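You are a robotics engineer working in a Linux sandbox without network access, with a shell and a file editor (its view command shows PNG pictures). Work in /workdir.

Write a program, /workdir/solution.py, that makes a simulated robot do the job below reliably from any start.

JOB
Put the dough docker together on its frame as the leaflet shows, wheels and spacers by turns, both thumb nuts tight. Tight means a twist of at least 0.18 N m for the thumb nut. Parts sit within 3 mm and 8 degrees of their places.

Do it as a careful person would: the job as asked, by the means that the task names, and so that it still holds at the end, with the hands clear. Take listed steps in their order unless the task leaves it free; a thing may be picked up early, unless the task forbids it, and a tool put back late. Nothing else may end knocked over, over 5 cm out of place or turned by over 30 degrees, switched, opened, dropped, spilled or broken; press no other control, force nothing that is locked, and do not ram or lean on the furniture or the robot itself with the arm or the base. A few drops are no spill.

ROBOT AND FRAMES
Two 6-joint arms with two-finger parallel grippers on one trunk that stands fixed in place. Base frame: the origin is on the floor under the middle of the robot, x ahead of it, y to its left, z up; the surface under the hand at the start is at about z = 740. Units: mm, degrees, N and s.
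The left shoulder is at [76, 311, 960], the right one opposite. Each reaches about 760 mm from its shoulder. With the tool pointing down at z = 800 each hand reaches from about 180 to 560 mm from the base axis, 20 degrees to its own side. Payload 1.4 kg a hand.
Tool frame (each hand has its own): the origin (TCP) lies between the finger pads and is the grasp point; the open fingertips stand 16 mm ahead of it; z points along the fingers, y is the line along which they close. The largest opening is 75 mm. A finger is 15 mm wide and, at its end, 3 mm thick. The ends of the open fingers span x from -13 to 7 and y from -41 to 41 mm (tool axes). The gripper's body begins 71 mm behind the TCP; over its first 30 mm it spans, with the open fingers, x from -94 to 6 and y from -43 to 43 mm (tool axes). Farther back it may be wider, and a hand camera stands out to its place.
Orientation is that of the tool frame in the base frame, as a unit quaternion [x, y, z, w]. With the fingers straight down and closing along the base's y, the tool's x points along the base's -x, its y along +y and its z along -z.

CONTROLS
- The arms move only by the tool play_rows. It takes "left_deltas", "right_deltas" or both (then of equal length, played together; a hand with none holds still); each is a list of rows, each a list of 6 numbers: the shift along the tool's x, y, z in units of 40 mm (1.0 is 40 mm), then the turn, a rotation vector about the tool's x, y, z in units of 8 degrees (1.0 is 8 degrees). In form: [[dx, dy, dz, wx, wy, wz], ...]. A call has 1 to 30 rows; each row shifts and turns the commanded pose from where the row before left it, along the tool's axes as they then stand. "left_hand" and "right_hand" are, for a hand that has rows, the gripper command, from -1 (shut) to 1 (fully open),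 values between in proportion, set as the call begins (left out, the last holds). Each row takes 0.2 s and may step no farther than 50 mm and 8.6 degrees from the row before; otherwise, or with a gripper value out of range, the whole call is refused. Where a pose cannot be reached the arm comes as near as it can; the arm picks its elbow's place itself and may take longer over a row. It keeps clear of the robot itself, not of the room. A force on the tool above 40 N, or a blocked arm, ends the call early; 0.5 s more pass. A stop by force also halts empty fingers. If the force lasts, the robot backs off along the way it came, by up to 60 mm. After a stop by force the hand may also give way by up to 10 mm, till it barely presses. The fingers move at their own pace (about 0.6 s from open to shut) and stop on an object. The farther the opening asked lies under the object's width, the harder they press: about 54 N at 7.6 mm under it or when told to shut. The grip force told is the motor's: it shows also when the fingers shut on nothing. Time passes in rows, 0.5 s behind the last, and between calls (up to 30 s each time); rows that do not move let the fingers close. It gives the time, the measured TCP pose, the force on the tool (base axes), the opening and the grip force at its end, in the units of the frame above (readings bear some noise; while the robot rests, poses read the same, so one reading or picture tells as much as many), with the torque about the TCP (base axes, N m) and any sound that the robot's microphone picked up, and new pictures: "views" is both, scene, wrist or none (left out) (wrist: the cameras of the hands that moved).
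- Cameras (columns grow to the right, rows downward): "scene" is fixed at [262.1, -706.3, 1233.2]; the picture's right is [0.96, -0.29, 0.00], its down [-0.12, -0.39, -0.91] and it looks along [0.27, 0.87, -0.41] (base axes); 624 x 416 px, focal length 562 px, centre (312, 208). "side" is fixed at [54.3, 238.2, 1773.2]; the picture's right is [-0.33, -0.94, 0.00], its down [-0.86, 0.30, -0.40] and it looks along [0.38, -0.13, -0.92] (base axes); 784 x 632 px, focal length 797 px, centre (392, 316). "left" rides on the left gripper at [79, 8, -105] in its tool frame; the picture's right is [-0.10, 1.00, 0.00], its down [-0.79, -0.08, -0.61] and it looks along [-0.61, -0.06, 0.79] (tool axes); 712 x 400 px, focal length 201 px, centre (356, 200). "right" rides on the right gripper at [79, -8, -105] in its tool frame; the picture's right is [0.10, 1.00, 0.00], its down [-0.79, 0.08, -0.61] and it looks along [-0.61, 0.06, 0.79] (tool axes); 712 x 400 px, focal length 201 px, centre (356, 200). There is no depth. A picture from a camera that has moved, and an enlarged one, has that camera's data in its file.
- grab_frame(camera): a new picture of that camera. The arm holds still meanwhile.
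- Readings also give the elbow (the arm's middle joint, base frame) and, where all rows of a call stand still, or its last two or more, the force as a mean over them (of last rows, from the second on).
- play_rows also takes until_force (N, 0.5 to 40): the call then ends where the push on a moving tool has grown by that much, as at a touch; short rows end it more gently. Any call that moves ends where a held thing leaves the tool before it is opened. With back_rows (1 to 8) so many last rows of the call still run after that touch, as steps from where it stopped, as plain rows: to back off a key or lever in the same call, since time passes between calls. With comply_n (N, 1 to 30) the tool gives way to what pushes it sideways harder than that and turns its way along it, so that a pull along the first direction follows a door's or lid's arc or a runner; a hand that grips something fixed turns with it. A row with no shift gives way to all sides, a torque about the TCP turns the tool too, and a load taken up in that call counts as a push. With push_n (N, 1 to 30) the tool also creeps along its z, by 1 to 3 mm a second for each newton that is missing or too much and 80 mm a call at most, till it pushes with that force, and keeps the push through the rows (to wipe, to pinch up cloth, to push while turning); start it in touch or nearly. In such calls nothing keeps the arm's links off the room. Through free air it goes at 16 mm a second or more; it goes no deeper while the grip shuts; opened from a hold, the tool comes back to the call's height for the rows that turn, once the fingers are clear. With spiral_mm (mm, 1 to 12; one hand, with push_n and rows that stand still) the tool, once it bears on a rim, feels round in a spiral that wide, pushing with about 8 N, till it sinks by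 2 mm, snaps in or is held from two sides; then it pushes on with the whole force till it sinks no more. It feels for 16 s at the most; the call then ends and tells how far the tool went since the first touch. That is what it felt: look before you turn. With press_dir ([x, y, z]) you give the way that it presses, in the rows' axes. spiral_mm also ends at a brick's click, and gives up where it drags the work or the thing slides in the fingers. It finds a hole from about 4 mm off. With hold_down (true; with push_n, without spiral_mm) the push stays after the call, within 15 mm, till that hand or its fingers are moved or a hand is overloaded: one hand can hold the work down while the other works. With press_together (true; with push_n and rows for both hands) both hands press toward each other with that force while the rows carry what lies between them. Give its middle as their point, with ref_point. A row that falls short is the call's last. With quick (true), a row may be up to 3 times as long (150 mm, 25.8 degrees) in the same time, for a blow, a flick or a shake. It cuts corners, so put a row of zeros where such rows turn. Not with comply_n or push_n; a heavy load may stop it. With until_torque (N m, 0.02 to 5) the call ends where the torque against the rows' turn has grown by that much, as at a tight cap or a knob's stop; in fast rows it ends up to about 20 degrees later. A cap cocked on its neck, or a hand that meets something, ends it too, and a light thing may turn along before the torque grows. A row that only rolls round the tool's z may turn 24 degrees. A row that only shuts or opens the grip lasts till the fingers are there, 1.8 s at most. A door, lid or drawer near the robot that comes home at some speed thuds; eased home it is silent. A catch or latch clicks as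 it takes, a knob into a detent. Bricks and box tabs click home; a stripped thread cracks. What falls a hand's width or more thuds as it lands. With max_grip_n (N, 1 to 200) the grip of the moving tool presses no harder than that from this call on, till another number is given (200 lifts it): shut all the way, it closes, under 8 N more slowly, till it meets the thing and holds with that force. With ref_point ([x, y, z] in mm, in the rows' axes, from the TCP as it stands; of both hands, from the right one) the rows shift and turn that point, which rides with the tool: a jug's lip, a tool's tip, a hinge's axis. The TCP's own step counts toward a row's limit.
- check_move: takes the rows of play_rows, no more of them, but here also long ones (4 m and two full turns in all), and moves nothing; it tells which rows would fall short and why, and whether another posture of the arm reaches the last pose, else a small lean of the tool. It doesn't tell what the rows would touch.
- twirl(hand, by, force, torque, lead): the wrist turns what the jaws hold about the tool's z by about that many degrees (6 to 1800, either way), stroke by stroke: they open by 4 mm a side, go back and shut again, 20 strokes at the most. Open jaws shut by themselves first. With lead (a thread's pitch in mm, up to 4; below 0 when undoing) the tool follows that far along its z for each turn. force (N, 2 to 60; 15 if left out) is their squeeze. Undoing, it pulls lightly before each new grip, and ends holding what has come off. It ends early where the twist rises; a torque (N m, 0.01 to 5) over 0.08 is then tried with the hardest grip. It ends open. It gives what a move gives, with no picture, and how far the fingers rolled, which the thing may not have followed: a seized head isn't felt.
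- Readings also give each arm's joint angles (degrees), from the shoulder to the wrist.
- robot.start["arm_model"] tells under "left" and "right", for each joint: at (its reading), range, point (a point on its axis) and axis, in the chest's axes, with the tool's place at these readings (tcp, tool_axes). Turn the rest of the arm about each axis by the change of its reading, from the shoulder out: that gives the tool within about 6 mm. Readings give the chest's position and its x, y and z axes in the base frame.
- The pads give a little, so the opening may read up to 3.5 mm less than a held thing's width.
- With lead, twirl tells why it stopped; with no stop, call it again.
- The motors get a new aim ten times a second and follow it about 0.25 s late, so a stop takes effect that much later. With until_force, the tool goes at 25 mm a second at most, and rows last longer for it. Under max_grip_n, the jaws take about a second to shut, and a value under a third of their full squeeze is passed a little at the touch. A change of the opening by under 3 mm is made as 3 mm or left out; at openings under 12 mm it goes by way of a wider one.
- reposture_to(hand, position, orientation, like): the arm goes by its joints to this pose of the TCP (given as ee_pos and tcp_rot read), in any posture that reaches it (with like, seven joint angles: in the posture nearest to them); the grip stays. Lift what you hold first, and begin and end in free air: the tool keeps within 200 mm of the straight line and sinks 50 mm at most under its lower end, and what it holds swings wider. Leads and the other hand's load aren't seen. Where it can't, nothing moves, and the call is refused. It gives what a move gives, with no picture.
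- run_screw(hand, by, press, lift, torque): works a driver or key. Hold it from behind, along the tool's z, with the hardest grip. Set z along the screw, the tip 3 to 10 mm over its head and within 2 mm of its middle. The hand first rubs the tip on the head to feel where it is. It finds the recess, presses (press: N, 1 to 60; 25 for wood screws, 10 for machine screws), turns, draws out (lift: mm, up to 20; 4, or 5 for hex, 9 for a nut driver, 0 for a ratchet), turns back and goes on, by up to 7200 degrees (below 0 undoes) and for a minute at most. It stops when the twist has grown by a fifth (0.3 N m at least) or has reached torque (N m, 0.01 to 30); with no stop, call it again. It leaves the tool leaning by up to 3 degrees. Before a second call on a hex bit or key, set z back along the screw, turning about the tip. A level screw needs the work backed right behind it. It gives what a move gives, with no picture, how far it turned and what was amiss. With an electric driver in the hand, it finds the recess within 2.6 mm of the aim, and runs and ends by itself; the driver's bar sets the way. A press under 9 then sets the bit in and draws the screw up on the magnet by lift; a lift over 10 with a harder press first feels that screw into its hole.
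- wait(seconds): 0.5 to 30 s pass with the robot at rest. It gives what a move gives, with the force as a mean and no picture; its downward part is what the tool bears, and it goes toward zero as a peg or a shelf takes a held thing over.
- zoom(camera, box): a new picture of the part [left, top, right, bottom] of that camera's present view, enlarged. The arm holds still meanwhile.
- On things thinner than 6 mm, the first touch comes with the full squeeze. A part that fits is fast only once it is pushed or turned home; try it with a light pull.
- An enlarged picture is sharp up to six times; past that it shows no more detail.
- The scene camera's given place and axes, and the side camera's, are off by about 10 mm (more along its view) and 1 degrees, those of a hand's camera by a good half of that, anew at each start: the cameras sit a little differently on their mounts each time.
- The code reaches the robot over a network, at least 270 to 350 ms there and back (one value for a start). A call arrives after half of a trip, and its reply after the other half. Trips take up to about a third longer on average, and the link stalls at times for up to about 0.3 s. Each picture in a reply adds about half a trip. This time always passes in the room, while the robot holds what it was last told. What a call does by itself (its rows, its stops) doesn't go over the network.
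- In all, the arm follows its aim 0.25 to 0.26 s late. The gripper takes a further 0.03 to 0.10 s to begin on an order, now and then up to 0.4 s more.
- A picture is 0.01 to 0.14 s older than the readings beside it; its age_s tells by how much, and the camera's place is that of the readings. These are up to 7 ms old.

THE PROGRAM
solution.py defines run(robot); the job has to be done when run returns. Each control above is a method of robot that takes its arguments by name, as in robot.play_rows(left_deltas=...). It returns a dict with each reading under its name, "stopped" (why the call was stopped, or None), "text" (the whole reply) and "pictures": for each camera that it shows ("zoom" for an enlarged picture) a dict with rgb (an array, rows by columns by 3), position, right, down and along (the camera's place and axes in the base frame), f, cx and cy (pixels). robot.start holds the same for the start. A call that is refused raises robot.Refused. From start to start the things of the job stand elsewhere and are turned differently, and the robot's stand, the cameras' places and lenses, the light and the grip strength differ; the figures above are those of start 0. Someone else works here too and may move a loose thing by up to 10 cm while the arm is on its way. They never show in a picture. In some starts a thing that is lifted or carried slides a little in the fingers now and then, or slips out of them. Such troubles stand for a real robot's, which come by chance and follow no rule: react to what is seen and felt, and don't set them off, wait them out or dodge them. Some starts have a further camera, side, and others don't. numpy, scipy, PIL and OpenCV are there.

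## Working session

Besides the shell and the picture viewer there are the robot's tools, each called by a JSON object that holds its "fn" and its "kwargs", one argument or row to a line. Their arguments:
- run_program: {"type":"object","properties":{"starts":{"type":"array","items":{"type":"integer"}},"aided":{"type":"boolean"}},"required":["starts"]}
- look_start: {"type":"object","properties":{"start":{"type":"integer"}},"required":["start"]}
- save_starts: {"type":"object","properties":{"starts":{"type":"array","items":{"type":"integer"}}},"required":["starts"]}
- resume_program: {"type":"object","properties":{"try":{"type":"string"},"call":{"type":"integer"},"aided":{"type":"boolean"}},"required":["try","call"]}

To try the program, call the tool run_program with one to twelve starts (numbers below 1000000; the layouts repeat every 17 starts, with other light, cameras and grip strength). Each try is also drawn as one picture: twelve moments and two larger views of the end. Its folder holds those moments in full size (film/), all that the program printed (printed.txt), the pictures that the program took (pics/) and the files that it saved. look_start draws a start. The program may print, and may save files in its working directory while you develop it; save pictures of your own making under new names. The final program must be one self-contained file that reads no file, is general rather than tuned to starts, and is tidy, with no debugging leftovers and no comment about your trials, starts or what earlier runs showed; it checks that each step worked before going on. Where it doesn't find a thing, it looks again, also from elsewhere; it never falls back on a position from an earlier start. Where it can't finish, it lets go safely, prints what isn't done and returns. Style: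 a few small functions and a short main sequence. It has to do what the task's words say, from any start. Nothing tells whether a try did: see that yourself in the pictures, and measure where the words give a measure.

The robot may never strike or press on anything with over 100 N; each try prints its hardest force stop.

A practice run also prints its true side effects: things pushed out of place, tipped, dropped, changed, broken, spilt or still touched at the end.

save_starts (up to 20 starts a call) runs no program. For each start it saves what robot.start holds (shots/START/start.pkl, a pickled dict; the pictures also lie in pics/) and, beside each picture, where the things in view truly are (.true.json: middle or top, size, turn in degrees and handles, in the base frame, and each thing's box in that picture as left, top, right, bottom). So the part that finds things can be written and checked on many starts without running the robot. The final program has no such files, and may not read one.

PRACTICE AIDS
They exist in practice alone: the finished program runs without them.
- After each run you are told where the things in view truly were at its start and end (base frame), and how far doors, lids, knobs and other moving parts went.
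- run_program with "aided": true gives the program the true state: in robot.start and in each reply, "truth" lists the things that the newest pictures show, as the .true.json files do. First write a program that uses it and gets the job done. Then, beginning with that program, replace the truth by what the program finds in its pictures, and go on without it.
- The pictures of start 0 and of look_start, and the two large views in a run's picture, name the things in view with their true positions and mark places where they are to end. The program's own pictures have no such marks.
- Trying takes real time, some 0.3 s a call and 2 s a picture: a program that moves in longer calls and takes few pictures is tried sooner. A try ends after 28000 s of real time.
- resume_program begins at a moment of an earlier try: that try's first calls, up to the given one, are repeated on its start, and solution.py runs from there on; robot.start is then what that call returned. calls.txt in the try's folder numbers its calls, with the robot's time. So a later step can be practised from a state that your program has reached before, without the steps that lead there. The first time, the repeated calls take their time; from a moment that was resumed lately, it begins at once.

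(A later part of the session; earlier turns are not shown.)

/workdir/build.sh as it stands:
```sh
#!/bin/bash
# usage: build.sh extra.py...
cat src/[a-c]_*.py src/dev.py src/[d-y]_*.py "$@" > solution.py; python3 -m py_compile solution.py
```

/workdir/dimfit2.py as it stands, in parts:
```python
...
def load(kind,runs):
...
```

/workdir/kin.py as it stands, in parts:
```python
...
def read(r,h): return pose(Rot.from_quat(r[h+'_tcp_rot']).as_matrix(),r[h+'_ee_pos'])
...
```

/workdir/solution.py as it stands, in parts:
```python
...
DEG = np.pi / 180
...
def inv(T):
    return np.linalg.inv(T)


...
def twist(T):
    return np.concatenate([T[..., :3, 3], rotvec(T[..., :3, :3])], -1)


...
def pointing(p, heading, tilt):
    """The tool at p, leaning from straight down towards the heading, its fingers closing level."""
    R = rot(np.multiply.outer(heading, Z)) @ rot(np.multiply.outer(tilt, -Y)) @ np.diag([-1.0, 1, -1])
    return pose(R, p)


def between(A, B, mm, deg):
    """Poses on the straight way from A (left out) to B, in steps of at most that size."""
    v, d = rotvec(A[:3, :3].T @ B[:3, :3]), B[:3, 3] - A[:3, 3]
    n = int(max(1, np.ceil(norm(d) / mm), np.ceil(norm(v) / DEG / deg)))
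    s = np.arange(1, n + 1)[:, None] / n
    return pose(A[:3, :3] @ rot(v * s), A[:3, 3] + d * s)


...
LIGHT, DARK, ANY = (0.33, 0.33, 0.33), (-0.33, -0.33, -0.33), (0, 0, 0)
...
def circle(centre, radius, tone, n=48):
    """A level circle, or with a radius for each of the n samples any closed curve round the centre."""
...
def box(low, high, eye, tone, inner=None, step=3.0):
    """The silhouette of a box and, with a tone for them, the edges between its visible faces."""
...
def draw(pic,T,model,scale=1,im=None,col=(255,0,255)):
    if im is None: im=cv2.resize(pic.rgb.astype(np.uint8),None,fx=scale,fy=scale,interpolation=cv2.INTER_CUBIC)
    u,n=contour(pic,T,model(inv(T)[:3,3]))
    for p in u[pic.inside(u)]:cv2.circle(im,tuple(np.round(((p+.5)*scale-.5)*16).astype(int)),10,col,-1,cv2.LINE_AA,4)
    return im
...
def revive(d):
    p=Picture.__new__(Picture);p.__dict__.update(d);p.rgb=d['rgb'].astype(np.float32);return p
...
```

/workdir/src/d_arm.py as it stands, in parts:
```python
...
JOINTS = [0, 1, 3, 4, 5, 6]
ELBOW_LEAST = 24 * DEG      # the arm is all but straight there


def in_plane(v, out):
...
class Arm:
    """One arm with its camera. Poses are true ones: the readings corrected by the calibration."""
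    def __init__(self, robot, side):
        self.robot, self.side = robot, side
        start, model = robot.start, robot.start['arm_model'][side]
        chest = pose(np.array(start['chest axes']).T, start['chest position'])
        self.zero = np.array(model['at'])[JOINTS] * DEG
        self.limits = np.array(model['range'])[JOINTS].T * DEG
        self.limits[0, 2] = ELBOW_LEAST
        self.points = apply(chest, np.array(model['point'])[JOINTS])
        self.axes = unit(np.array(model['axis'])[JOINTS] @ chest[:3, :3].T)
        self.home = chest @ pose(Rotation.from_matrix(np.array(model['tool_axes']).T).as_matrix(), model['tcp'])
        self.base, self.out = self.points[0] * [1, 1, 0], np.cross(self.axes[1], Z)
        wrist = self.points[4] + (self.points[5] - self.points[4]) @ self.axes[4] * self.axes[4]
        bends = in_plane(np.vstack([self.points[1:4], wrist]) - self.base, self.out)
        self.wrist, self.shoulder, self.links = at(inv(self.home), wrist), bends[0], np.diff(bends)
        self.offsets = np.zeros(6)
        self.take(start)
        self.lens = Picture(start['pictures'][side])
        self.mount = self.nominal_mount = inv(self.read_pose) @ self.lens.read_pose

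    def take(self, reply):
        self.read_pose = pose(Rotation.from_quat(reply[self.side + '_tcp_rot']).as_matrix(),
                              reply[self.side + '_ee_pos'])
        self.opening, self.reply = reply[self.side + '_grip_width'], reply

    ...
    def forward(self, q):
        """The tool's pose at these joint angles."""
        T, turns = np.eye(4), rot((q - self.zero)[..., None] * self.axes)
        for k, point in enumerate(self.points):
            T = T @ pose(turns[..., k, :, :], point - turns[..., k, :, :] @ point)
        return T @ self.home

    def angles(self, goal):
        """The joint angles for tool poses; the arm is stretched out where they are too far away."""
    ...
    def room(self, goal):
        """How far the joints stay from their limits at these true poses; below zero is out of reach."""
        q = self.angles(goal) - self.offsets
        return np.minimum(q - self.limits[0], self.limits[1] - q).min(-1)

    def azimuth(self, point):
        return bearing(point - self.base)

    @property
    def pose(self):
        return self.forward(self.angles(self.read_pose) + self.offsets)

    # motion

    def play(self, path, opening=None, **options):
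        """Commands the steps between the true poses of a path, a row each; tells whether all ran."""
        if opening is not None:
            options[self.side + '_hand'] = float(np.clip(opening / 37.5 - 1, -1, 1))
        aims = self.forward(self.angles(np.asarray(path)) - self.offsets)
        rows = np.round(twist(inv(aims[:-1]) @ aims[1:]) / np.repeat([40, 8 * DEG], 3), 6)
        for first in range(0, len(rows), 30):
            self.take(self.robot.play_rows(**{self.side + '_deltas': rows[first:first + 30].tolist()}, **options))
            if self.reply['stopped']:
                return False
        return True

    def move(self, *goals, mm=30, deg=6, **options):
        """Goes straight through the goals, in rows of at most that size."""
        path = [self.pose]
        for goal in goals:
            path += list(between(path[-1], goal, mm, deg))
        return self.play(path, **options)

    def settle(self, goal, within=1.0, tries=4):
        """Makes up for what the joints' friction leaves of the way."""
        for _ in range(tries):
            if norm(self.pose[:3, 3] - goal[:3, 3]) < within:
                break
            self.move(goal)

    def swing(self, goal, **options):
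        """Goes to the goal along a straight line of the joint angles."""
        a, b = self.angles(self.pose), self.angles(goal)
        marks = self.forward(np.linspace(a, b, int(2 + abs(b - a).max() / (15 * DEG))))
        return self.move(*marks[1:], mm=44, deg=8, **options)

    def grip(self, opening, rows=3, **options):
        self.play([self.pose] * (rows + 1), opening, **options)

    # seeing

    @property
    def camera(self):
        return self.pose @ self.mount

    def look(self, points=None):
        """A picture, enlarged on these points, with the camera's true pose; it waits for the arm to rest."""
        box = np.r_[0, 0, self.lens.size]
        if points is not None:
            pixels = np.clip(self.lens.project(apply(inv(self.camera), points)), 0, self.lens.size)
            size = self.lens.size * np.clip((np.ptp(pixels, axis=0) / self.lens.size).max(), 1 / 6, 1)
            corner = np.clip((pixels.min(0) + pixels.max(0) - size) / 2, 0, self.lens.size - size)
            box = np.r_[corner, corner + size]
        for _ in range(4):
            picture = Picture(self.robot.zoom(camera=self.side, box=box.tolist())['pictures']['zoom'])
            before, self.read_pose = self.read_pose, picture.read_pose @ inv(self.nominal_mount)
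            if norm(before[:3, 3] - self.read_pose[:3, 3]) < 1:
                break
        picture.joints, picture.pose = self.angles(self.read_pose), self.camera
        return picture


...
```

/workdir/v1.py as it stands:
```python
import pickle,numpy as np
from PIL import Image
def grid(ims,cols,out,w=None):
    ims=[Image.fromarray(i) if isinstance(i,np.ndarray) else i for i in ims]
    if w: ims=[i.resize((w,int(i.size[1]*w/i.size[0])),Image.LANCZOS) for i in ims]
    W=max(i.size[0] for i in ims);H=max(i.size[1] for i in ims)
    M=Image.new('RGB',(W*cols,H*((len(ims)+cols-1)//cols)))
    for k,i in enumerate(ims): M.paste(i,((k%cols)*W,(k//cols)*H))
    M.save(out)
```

```bash
cd /workdir
python3 - <<'E'
s=open('src/d_arm.py').read()
a=s.index("    # motion");b=s.index("    # seeing")
s=s[:a]+'''    # motion

    def command(self, rows, opening=None, **options):
        if opening is not None:
            options[self.side + '_hand'] = float(np.clip(opening / 37.5 - 1, -1, 1))
        self.take(self.robot.play_rows(**{self.side + '_deltas': np.round(rows, 6).tolist()}, **options))
        if self.reply['stopped']:
            self.target = self.aim = self.angles(self.read_pose)
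        return not self.reply['stopped']

    def play(self, path, free=True, **options):
        """Goes through these true poses, a row each, aiming off for friction and sag; tells whether all ran.

        After a free move, what it fell short by is taken into the sag.
        """
        for first in range(0, len(path), 30):
            aims = [self.aim]
            for q in self.angles(np.asarray(path[first:first + 30])) - self.offsets:
                self.lead = np.clip(self.lead + 3 * (q - self.target), -FRICTION, FRICTION)
                self.target, self.aim = q, q + self.lead + self.sag
                aims.append(self.aim)
            aims = self.forward(np.array(aims))
            if not self.command(split_rows(aims), **options):
                return False
        if free:
            gain = np.clip(0.25 * norm(self.miss), 0.35, 0.8)
            self.sag += gain * np.clip(self.target - self.angles(self.read_pose), -0.7 * DEG, 0.7 * DEG)
        return True

    def move(self, *goals, mm=30, deg=6, **options):
        """Goes straight through the goals, in rows of about that size."""
        path = [self.goal]
        for goal in goals:
            path += list(between(path[-1], goal, mm, deg))
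        return self.play(path[1:], **options)

    def settle(self, within=1.0, tries=4):
        """Makes up for what is left of the way."""
        for _ in range(tries):
            if norm(self.miss) > within:
                self.move(self.goal)

    def swing(self, goal, **options):
        """Goes to the goal along a straight line of the joint angles."""
        a, b = self.target + self.offsets, self.angles(goal)
        marks = self.forward(np.linspace(a, b, int(2 + abs(b - a).max() / (15 * DEG))))
        return self.move(*marks[1:], mm=38, deg=7, **options)

    def grip(self, opening, rows=3, **options):
        self.command(np.zeros((rows, 6)), opening, **options)

'''+s[b:]
s=s.replace("split_rows(aims)","twist(inv(aims[:-1]) @ aims[1:]) / np.repeat([40, 8 * DEG], 3)")
s=s.replace('''        return self.forward(self.angles(self.read_pose) + self.offsets)
''','''        return self.forward(self.angles(self.read_pose) + self.offsets)

    @property
    def goal(self):
        return self.forward(self.target + self.offsets)

    @property
    def miss(self):
        return (self.pose - self.goal)[:3, 3]
''')
s=s.replace('''        self.offsets = np.zeros(6)
        self.take(start)
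''','''        self.offsets, self.lead, self.sag = np.zeros((3, 6))
        self.take(start)
        self.target = self.aim = self.angles(self.read_pose)
''')
s=s.replace('''all but straight there
''','''all but straight there
FRICTION = np.array([0.12, 0.28, 0.1, 0.05, 0.14, 0.19]) * DEG      # how far each joint trails its aim
''')
open('src/d_arm.py','w').write(s)
E
./build.sh exp6.py; cat > t2.py <<'E'
from solution import *
from v1 import grid
class R: pass
r=R();r.start=pickle.load(open(f'shots/0/start.pkl','rb'))
for side in('left','right'):
  a=Arm(r,side)
  for p in([507,-86,870],[507,-34,870],[557,-86,870],[557,-34,870],[507,66,870],[557,16,870]):
    out=[]
    for t in(25,30,35,40,45,50,60):
        h=np.arange(-130,131,2.)*DEG;ok=a.room(pointing(p,a.azimuth(np.array(p))+h,t*DEG+0*h))>5*DEG
        out.append('%d:%d'%(t,ok.sum()*2))
    print(side,p,*out)
ims=[]
for s in(13,1):
    st=pickle.load(open(f'runs/008_start{s}/state.pkl','rb'))
    for e in pickle.load(open(f'runs/008_start{s}/log.pkl','rb')):
        if e['name']=='studs':
            p=revive(e['pic']);m=lambda eye:np.vstack([circle([0,y,z],r,ANY,20) for y in(26,-26) for z,r in((107,3),(95,4))]+[box([-4,-30,0],[4,-22,88],eye,ANY)])
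            ims.append(draw(p,inv(p.pose)@st['nest'],m,1.4)[::-1,::-1].copy())
grid(ims[:2],2,'a.png')
E
python3 t2.py
```

```text
left [507, -86, 870] 25:0 30:30 35:78 40:98 45:110 50:118 60:130
left [507, -34, 870] 25:74 30:106 35:122 40:130 45:134 50:138 60:142
left [557, -86, 870] 25:0 30:0 35:0 40:42 45:74 50:90 60:110
left [557, -34, 870] 25:0 30:0 35:66 40:90 45:106 50:114 60:126
left [507, 66, 870] 25:174 30:170 35:170 40:170 45:166 50:166 60:162
left [557, 16, 870] 25:0 30:82 35:106 40:118 45:126 50:130 60:138
right [507, -86, 870] 25:182 30:178 35:174 40:174 45:170 50:170 60:162
right [507, -34, 870] 25:154 30:158 35:162 40:162 45:162 50:162 60:158
right [557, -86, 870] 25:114 30:130 35:138 40:146 45:146 50:150 60:150
right [557, -34, 870] 25:58 30:98 35:114 40:126 45:130 50:138 60:142
right [507, 66, 870] 25:0 30:70 35:98 40:114 45:122 50:126 60:134
right [557, 16, 870] 25:0 30:42 35:82 40:102 45:114 50:122 60:130
```

View /workdir/a.png

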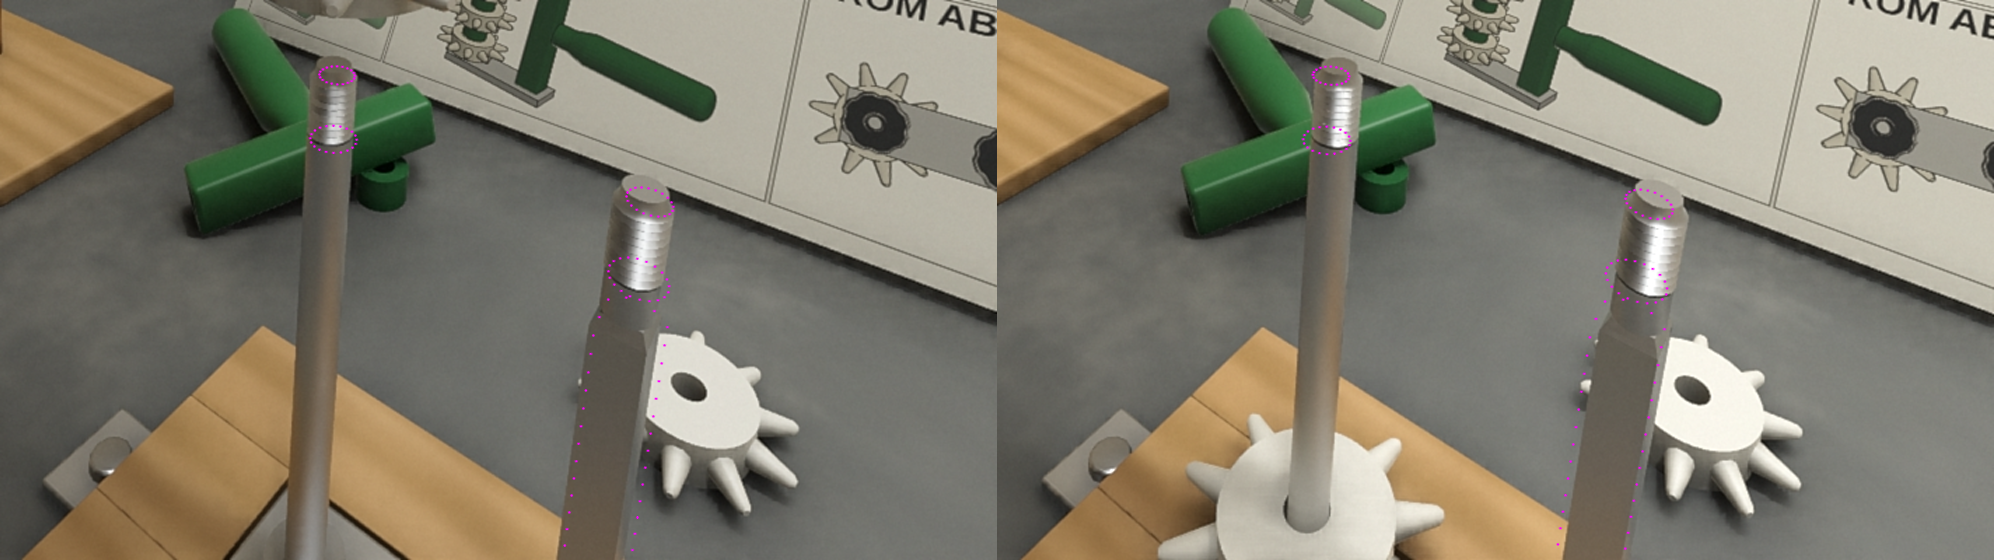

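```bash
cd /workdir; ls; wc -l src/*.py; cat build.sh
```

```text
__pycache__
a.png
b.png
build.sh
d1.py
d2.py
dimfit.py
dimfit2.py
dump.py
exp1.py
exp2.py
exp3.py
exp4.py
exp5.py
exp6.py
explib.py
kfit.py
kin.py
m_scene0.png
m_scene1.png
m_side0.png
m_side1.png
meas.py
mont.py
n0.png
n11.png
n2.png
n7.png
nestfit.py
pics
plot.py
runs
shots
solution.py
src
start0
t2.py
t_ik.py
v1.py
vis.py
  126 src/a_geo.py
  178 src/b_fit.py
   28 src/c_models.py
   72 src/c_parts.py
  166 src/d_arm.py
   25 src/dev.py
   81 src/e_calib.py
  676 total
#!/bin/bash
# usage: build.sh extra.py...
cat src/[a-c]_*.py src/dev.py src/[d-y]_*.py "$@" > solution.py; python3 -m py_compile solution.py
```

```bash
cd /workdir; cat src/a_geo.py src/b_fit.py
```

```text
"""Puts the dough docker together: wheels and spacers by turns, handle, side plate, two thumb nuts.

Everything is measured with the hand cameras. Outline models of the parts are fitted to the
pictures, and views of the frame's wooden nest calibrate each arm's joint offsets.
Units are mm and radians; a pose is a 4 x 4 matrix, and most helpers also take stacks of them.
"""
import cv2
import numpy as np
from numpy.linalg import norm
from scipy import ndimage
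from scipy.optimize import least_squares
from scipy.spatial.transform import Rotation

DEG = np.pi / 180
X, Y, Z = np.eye(3)
TABLE = 740.0
NEST_HEIGHT = 19.0
ROD_Y, POST_Y, ROD_TOP = 26.0, -26.0, 107.0     # in the nest's axes, from the middle of its top


class Trouble(Exception):
    """A step did not work; it may be tried again."""


# ---------------------------------------------------------------- poses

def rot(v):
    v = np.asarray(v, float)
    return Rotation.from_rotvec(v.reshape(-1, 3)).as_matrix().reshape(v.shape + (3,))


def rotvec(R):
    return Rotation.from_matrix(R.reshape(-1, 3, 3)).as_rotvec().reshape(R.shape[:-1])


def pose(R=np.eye(3), p=(0, 0, 0)):
    R, p = np.asarray(R, float), np.asarray(p, float)
    T = np.zeros(np.broadcast_shapes(R.shape[:-2], p.shape[:-1]) + (4, 4))
    T[..., :3, :3], T[..., :3, 3], T[..., 3, 3] = R, p, 1
    return T


def inv(T):
    return np.linalg.inv(T)


def apply(T, points):
    """Points (n x 3) as seen from outside the pose T."""
    return np.asarray(points, float) @ np.swapaxes(T[..., :3, :3], -1, -2) + T[..., None, :3, 3]


def at(T, point):
    return T[..., :3, :3] @ np.asarray(point, float) + T[..., :3, 3]


def shifted(T, by):
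    return pose(p=by) @ T


def turned(T, v, about):
    R = rot(v)
    return pose(R, about - R @ about) @ T


def twist(T):
    return np.concatenate([T[..., :3, 3], rotvec(T[..., :3, :3])], -1)


def untwist(x):
    return pose(rot(x[..., 3:]), x[..., :3])


def unit(v):
    return v / (norm(v, axis=-1, keepdims=True) + 1e-12)


def bearing(v):
    return np.arctan2(v[..., 1], v[..., 0])


def wrap(angle, period=2 * np.pi):
    return (angle + period / 2) % period - period / 2


def angle_about(axis, a, b):
    """The turn about an axis that takes direction a towards direction b."""
    return np.arctan2(np.cross(a, b) @ axis, (a * b).sum(-1) - (a @ axis) * (b @ axis))


def turn_onto(a, b):
    """Rotation vector of the shortest turn from direction a to direction b."""
    axis = np.cross(a, b)
    return unit(axis) * np.arctan2(norm(axis), a @ b)


def pointing(p, heading, tilt):
    """The tool at p, leaning from straight down towards the heading, its fingers closing level."""
    R = rot(np.multiply.outer(heading, Z)) @ rot(np.multiply.outer(tilt, -Y)) @ np.diag([-1.0, 1, -1])
    return pose(R, p)


def between(A, B, mm, deg):
    """Poses on the straight way from A (left out) to B, in steps of at most that size."""
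    v, d = rotvec(A[:3, :3].T @ B[:3, :3]), B[:3, 3] - A[:3, 3]
    n = int(max(1, np.ceil(norm(d) / mm), np.ceil(norm(v) / DEG / deg)))
    s = np.arange(1, n + 1)[:, None] / n
    return pose(A[:3, :3] @ rot(v * s), A[:3, 3] + d * s)


class Solid:
    """A box, or an upright cylinder if only its radius and half height are given."""

    def __init__(self, half, T=np.eye(4)):
        self.half, self.pose = np.array(half, float), T

    def placed(self, T):
        return Solid(self.half, T @ self.pose)

    def distance(self, points):
        local = abs((points - self.pose[:3, 3]) @ self.pose[:3, :3])
        if len(self.half) == 2:
            local = np.stack([np.hypot(local[..., 0], local[..., 1]), local[..., 2]], -1)
        beyond = local - self.half
        return norm(np.maximum(beyond, 0), axis=-1) + np.minimum(beyond.max(-1), 0)


# ---------------------------------------------------------------- fitting outlines to pictures

# Weights on the logarithm of red, green and blue that are larger inside a thing than beside it.
WOOD, STEEL, GREEN = (1, 0, -1), (-1, 0, 1), (-0.6, 1, -0.4)
LIGHT, DARK, ANY = (0.33, 0.33, 0.33), (-0.33, -0.33, -0.33), (0, 0, 0)


class Picture:
    def __init__(self, shot):
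        self.rgb = shot['rgb'][..., :3].astype(np.float32)
        self.f, self.centre = shot['f'], np.array([shot['cx'], shot['cy']]) - 0.5
        self.size = np.array(self.rgb.shape[1::-1])
        axes = np.array([shot['right'], shot['down'], shot['along']]).T
        self.read_pose = pose(Rotation.from_matrix(axes).as_matrix(), shot['position'])

    def project(self, points):
        return self.f * points[..., :2] / np.maximum(points[..., 2:], 1) + self.centre

    def inside(self, pixels, margin=0):
        return ((pixels >= margin) & (pixels <= self.size - 1 - margin)).all(-1)

    def sample(self, pixels):
        grid = pixels.reshape(len(pixels), -1, 2).astype(np.float32)
        colours = cv2.remap(self.rgb, grid, None, cv2.INTER_LINEAR, borderMode=cv2.BORDER_REPLICATE)
        return colours.reshape(pixels.shape[:-1] + (3,))


# An outline has a row for each sample: its place, its direction, the way outwards and the tone inside.

def line(a, b, out, tone, step=3.0):
    a, b = np.array(a, float), np.array(b, float)
    n = max(2, int(norm(b - a) / step))
    places = a + np.outer((np.arange(n) + 0.5) / n, b - a)
    return np.c_[places, np.tile(np.r_[unit(b - a), out, tone], (n, 1))]


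def circle(centre, radius, tone, n=48):
    """A level circle, or with a radius for each of the n samples any closed curve round the centre."""
    angle = np.arange(n) * 2 * np.pi / n
    out = np.c_[np.cos(angle), np.sin(angle), 0 * angle]
    places = centre + np.reshape(radius, (-1, 1)) * out
    along = unit(np.roll(places, -1, 0) - np.roll(places, 1, 0))
    return np.c_[places, along, np.cross(along, Z), np.tile(tone, (n, 1))]


def drum(radius, half, eye, tone, inner=None, n=48):
    """The rims of an upright cylinder: its silhouette and, with a tone for it, the near edge of a face."""
    rows = []
    for s in (-1, 1):
        rim = circle(s * half * Z, radius, tone, n)
        near, face = ((eye - rim[:, :3]) * rim[:, 6:9]).sum(1) > 0, s * eye[2] > half
        rim[:, 8] = s
        rows.append(rim[near != face])
        if face and inner is not None:
            rows.append(np.c_[rim[near, :9], np.tile(inner, (near.sum(), 1))])
    return np.vstack(rows)


def rounded(outline, radius, eye):
    """The silhouette of a body that lies this much outside the one outlined, with round edges."""
    normal = unit(np.cross(outline[:, 3:6], outline[:, :3] - eye))
    normal *= np.sign((normal * outline[:, 6:9]).sum(1, keepdims=True))
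    return np.c_[outline[:, :3] + radius * normal, outline[:, 3:6], normal, outline[:, 9:]]


def moved(outline, T):
    return np.c_[apply(T, outline[:, :3]), outline[:, 3:6] @ T[:3, :3].T, outline[:, 6:9] @ T[:3, :3].T, outline[:, 9:]]


def clear_of(solid, outline, eye):
    """The samples that have the solid neither in front of them nor behind them."""
    rays = outline[:, None, :3] + unit(outline[:, None, :3] - eye) * np.arange(-70, 70, 3.0)[:, None]
    return outline[solid.distance(rays).min(1) > 0]


def flanks(a, b, radii, eye, tone, step=3.0):
    """The two silhouette lines of a cylinder or slim cone from a to b."""
    a, b = np.array(a, float), np.array(b, float)
    ra, rb = np.broadcast_to(radii, 2)
    axis = unit(b - a)
    along = (eye - a) @ axis
    view = eye - a - along * axis
    cos = np.clip((ra + (rb - ra) * along / norm(b - a)) / norm(view), -1, 1)
    outs = [cos * unit(view) + s * np.sqrt(1 - cos ** 2) * np.cross(axis, unit(view)) for s in (-1, 1)]
    return np.vstack([line(a + ra * o, b + rb * o, o, tone, step) for o in outs])


def box(low, high, eye, tone, inner=None, step=3.0):
    """The silhouette of a box and, with a tone for them, the edges between its visible faces."""
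    ends = np.array([low, high], float)
    seen = np.array([eye < ends[0], eye > ends[1]])
    rows = [np.zeros((0, 12))]
    for k, a, b in np.ndindex(3, 2, 2):
        i, j = (k + 1) % 3, (k + 2) % 3
        faces = int(seen[a, i]) + int(seen[b, j])
        if faces == 1 or (faces == 2 and inner is not None):
            edge, out = ends.copy(), np.zeros(3)
            edge[:, i], edge[:, j], out[i], out[j] = ends[a, i], ends[b, j], 2 * a - 1, 2 * b - 1
            rows.append(line(*edge, out, tone if faces == 1 else inner, step))
    return np.vstack(rows)


def contour(picture, T, outline):
    """Pixels and outward normals of an outline whose pose in the camera is T."""
    points = apply(T, outline[:, :3])
    pixels = picture.project(points)
    along = picture.project(points + 0.1 * outline[:, 3:6] @ T[:3, :3].T) - pixels
    out = picture.project(points + 0.1 * outline[:, 6:9] @ T[:3, :3].T) - pixels
    normals = unit(np.c_[along[:, 1], -along[:, 0]])
    return pixels, normals * np.where((normals * out).sum(1) < 0, -1, 1)[:, None]


def find_edges(picture, pixels, normals, tones, reach):
    """For each sample, how far along its normal the best edge of the right tone lies, and its weight."""
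    k = np.arange(-reach - 3, reach + 4.0)
    base = pixels[:, None] + k[:, None] * normals[:, None]
    across = np.c_[-normals[:, 1], normals[:, 0]][:, None]
    profile = sum(picture.sample(base + a * across) for a in (-1, 0, 1)) / 3
    slope = norm(profile[:, 2:] - profile[:, :-2], axis=2)[:, 1:-1]
    tone = (np.log(profile + 8) * tones[:, None]).sum(2)
    drop = (tone[:, :-6] + tone[:, 1:-5] - tone[:, 6:] - tone[:, 5:-1]) / 2
    right_tone = np.where(tones.any(1)[:, None], np.clip(drop / 0.25, 0, 1), 1)
    middle = slope[:, 1:-1]
    strength = middle / (middle + 12) * right_tone * (middle >= slope[:, :-2]) * (middle >= slope[:, 2:])
    best = np.argmax(strength * np.exp(-0.5 * (k[3:-3] / (0.9 * reach)) ** 2), 1)
    rows = np.arange(len(pixels))
    a, b, c = (slope[rows, best + i] for i in range(3))
    offset = k[3:-3][best] + np.clip(0.5 * (a - c) / np.minimum(a - 2 * b + c, -1e-3), -0.5, 0.5)
    return offset, np.clip((strength[rows, best] - 0.2) / 0.4, 0, 1)


def fit(model, picture, T, sigma, reaches=(16, 11, 7, 5, 3, 3)):
    """Refines the pose T of a model in the camera; sigma tells how far it may be off, in its own axes.

    Returns the pose, the share of the outline that was found, and the pose's information matrix.
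    """
    start, prior = T, np.diag(1 / np.square(sigma))
    for reach in reaches:
        outline = model(inv(T)[:3, 3])
        pixels, normals = contour(picture, T, outline)
        seen = picture.inside(pixels, 4)
        if seen.sum() < 12:
            return start, 0.0, prior
        outline, pixels, normals = outline[seen], pixels[seen], normals[seen]
        offset, found = find_edges(picture, pixels, normals, outline[:, 9:], reach)
        edges = pixels + offset[:, None] * normals
        for step in range(5):
            points = apply(T, outline[:, :3])
            miss = ((edges - picture.project(points)) * normals).sum(1)
            pull = np.c_[normals, -(normals * points[:, :2]).sum(1) / points[:, 2]]
            pull = pull * picture.f / points[:, 2:] @ T[:3, :3]
            jacobian = np.c_[pull, np.cross(outline[:, :3], pull)]
            scale = max(0.7, 0.5 * reach * 0.7 ** step) if reach > 3 else 0.7
            weight = found / (1 + (miss / scale) ** 2) ** 2 / (2 * scale) ** 2
            information = jacobian.T @ (jacobian * weight[:, None]) + prior
            T = T @ untwist(np.linalg.solve(
                information, jacobian.T @ (weight * miss) + prior @ twist(inv(T) @ start)))
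    return T, float(np.mean((found > 0.3) & (abs(miss) < 1.5))), information


def slide(model, picture, T, reach):
    """Swings a pose about the camera, by up to reach pixels, to where the model's tones match best."""
    outline = model(inv(T)[:3, 3])
    outline = outline[::1 + len(outline) // 200]
    pixels, normals = contour(picture, T, outline)
    step = max(1.0, reach / 20)
    k = np.arange(-reach, reach + 1, step)
    shifts = np.stack(np.meshgrid(k, k), -1).reshape(-1, 2)
    places, gap = pixels[:, None] + shifts, max(3, 1.5 * step) * normals[:, None]
    contrast = np.log(picture.sample(places - gap) + 8) - np.log(picture.sample(places + gap) + 8)
    tones = outline[:, None, 9:]
    match = np.where(tones.any(2), (contrast * tones).sum(2), abs(contrast).mean(2))
    match = np.clip(match / 0.3, -1, 1) * picture.inside(places)
    middle = np.clip(pixels, 0, picture.size).mean(0) - picture.centre
    best = middle + shifts[np.argmax(match.mean(0))]
    return pose(rot(turn_onto(np.r_[middle, picture.f], np.r_[best, picture.f]))) @ T
```

```bash
cd /workdir; cat src/c_models.py src/c_parts.py src/dev.py
```

```text
# ---------------------------------------------------------------- outlines of the things

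def nest_outline(eye):
    rows = []
    for s in (-1, 1):
        x, tone = (40.3 * s, LIGHT) if s * eye[0] > 40 else (39.4 * s, WOOD)
        rows.append(line([x, -70, 0], [x, 70, 0], s * X, tone))
        y, tone = (71.0 * s, LIGHT) if s * eye[1] > 71 else (70.8 * s, WOOD)
        rows.append(line([-39, y, 0], [39, y, 0], s * Y, tone))
        rows.append(line([13.3 * s, -39, 0], [13.3 * s, 39, 0], s * X, STEEL))
        rows.append(line([-13, 39.9 * s, 0], [13, 39.9 * s, 0], s * Y, STEEL))
    post = box([-4, POST_Y - 4, 2], [4, POST_Y + 4, 86], eye, ANY)
    rod = flanks([0, ROD_Y, 4], [0, ROD_Y, 92], 3.95, eye, ANY)
    return np.vstack(rows + [post[abs(post[:, 5]) > 0.9], rod])


def finger_outline(opening):
    rows = []
    for s in (-1, 1):
        def place(x, thickness, z):
            return x, s * (opening / 2 + thickness), z
        rows += [line(place(5.06, 0.8, 13.6), place(5.06, 2.2, 13.6), X + Z, DARK, 0.3),
                 line(place(5.0, 3.49, 10), place(5.29, 7.62, -13.7), s * Y, DARK, 1.5),
                 line(place(5.29, 7.62, -13.7), place(5.6, 16.34, -35), s * Y, DARK, 1.5),
                 line(place(-7.86, 0, 13.17), place(-40.66, 1.47, -25), -s * Y, DARK, 2)]
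    return np.vstack(rows)


D=dict(wheel=dict(hub=16.98,half=5.98,hole=4.41,r0=3.15,r1=1.68,tip=25.83),
 spacer=dict(r=9.44,half=6,hole=4.43),
 nut=dict(r=14.1,half=5.47,rho=1.8,d=0.89,c=0.29,hole=4.23,boss=8.76,low=9.1),
 plate=dict(a=38.7,b=12.7,half=2.3,hole=4.8,y=25.95,rho=0,top=2.37),
 handle=dict(w=9.12,half=45.1,rho=2.6,r=11.3,neck=7.75,x0=17.9,x1=34.1,end=118.6,er=5.2,z=0,hole=4.5))


def bore(centre, radius, half, eye, tone):
    """The mouth of a hole on the face that is turned to the eye, if there is one."""
    return circle(centre + np.sign(eye[2]) * half * Z, radius, tone, 32)[:32 * (abs(eye[2]) > half + 8)]


def wheel_outline(eye):
    d=D['wheel']
    spikes = []
    for angle in np.arange(10) * 36 * DEG:
        out = rot(angle * Z) @ X
        spikes.append(flanks(18.5 * out, d['tip'] * out, (d['r0'], d['r1']), eye, LIGHT, 1.4))
        view = unit(d['tip'] * out - eye)
        side = unit(np.cross(view, out))
        end = np.cross(side, view)
        spikes.append(line(d['tip'] * out + d['r1'] * end - 0.3 * side, d['tip'] * out + d['r1'] * end + 0.3 * side, end, LIGHT))
    hub = drum(d['hub'], d['half'], eye, LIGHT, ANY, 90)
    hub = hub[hub[:, 2] * eye[2] > 0]
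    return np.vstack([clear_of(Solid((d['hub'], d['half'])), np.vstack(spikes), eye), hub, bore(0, d['hole'], d['half'], eye, DARK)])


def spacer_outline(eye):
    d=D['spacer']
    return np.vstack([drum(d['r'], d['half'], eye, GREEN, ANY, 64), flanks(-5.5 * Z, 5.5 * Z, d['r'], eye, GREEN, 0.9),
                      bore(0, d['hole'], d['half'], eye, DARK)])


def nut_outline(eye):
    d=D['nut']
    radius = d['r'] - d['rho'] - d['d'] * np.maximum(0, np.cos(np.arange(96) * 30 * DEG) + d['c']) / (1 + d['c'])
    knob = rounded(drum(radius, d['half'] - d['rho'], eye, DARK, n=96), d['rho'], eye)
    sides = flanks(-4.5 * Z, 4.5 * Z, d['r'] - 0.2, eye, DARK, 1.2)
    boss = drum(d['boss'], d['low'], eye, WOOD)
    boss = boss[boss[:, 2] < 0]
    if eye[2] > -d['half']:
        boss = clear_of(Solid((d['r'], d['half'])), boss, eye)
    return np.vstack([knob, sides, boss, bore(0, d['hole'], d['half'] if eye[2] > 0 else d['low'], eye, ANY)])


def plate_outline(eye):
    d=D['plate']
    half = np.array([d['b'], d['a'], d['half']]) - d['rho']
    edges = box(-half, half, eye, STEEL, ANY, 1.7)
    inner = ~edges[:, 9:].any(1)
    edges[inner, :3] += d['rho'] * unit(edges[inner, 6:9])
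    edges[~inner] = rounded(edges[~inner], d['rho'], eye)
    edges[:, 9:] = ANY
    return np.vstack([edges] + [bore(y * Y, d['hole'], d['top'], eye, ANY) for y in (-d['y'], d['y'])])


def handle_outline(eye):
    d=D['handle']
    half = np.array([d['w'], d['w'], d['half']]) - d['rho']
    tube = rounded(box(-half, half, eye, GREEN, step=2.3), d['rho'], eye)
    along = pose(rot(90 * DEG * Y), [0, 0, d['z']])
    own = at(inv(along), eye)
    end = drum(d['r'] - d['er'], d['end'] - d['er'], own, GREEN, n=32)
    grip = np.vstack([flanks(d['x1'] * Z, (d['end'] - d['er']) * Z, d['r'], own, GREEN, 2.3),
                      flanks(d['x0'] * Z, d['x1'] * Z, (d['neck'], d['r']), own, GREEN, 2.3),
                      rounded(end[end[:, 2] > 0], d['er'], own)])
    solid = Solid((d['r'], 48), along @ pose(p=60 * Z))
    mouth = [line(R @ [d['hole'], -4, 0], R @ [d['hole'], 4, 0], R @ X, DARK, 1.6) for R in rot(np.outer(range(4), 90 * DEG * Z))]
    mouth = moved(np.vstack(mouth), pose(p=np.sign(eye[2]) * d['half'] * Z))[:20 * (abs(eye[2]) > 70)]
    return np.vstack([clear_of(solid, tube, eye), clear_of(Solid(half + 1), moved(grip, along), eye), mouth])


import pickle,time
from PIL import Image
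np.set_printoptions(precision=2,suppress=True,linewidth=200)
def DBG(*a):
    with open('log.txt','a') as f: print(*[('%.2f'%x if isinstance(x,(float,np.floating)) else x) for x in a],file=f)
def truth(robot,word,reply=None):
    return [t for t in (reply or robot.start)['truth'] if word in t['name']]
def fixed_zoom(robot,cam,c,half,name=None):
    p=Picture(robot.start['pictures'][cam]);u=p.project(apply(inv(p.read_pose),corners(pose(p=c),half)))
    size=p.size*np.clip((np.ptp(u,axis=0)/p.size).max(),1/6,1);k=np.clip((u.min(0)+u.max(0)-size)/2,0,p.size-size)
    r=robot.zoom(camera=cam,box=np.r_[k,k+size].tolist())
    if name:Image.fromarray(r['pictures']['zoom']['rgb']).save(name+'.png')
    return r
def draw(pic,T,model,scale=1,im=None,col=(255,0,255)):
    if im is None: im=cv2.resize(pic.rgb.astype(np.uint8),None,fx=scale,fy=scale,interpolation=cv2.INTER_CUBIC)
    u,n=contour(pic,T,model(inv(T)[:3,3]))
    for p in u[pic.inside(u)]:cv2.circle(im,tuple(np.round(((p+.5)*scale-.5)*16).astype(int)),10,col,-1,cv2.LINE_AA,4)
    return im
def save(pic,name): Image.fromarray(pic if isinstance(pic,np.ndarray) else pic.rgb.astype(np.uint8)).save(name+'.png')
def keep(pic): 
    d=dict(pic.__dict__);d['rgb']=pic.rgb.astype(np.uint8);return d
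def revive(d):
    p=Picture.__new__(Picture);p.__dict__.update(d);p.rgb=d['rgb'].astype(np.float32);return p
def dump_state(arms,nest,name='state.pkl'):
    pickle.dump(dict(nest=nest,arms={a.side:{k:(keep(v) if k=='lens' else v) for k,v in a.__dict__.items() if k not in('robot','reply')} for a in arms}),open(name,'wb'))
```

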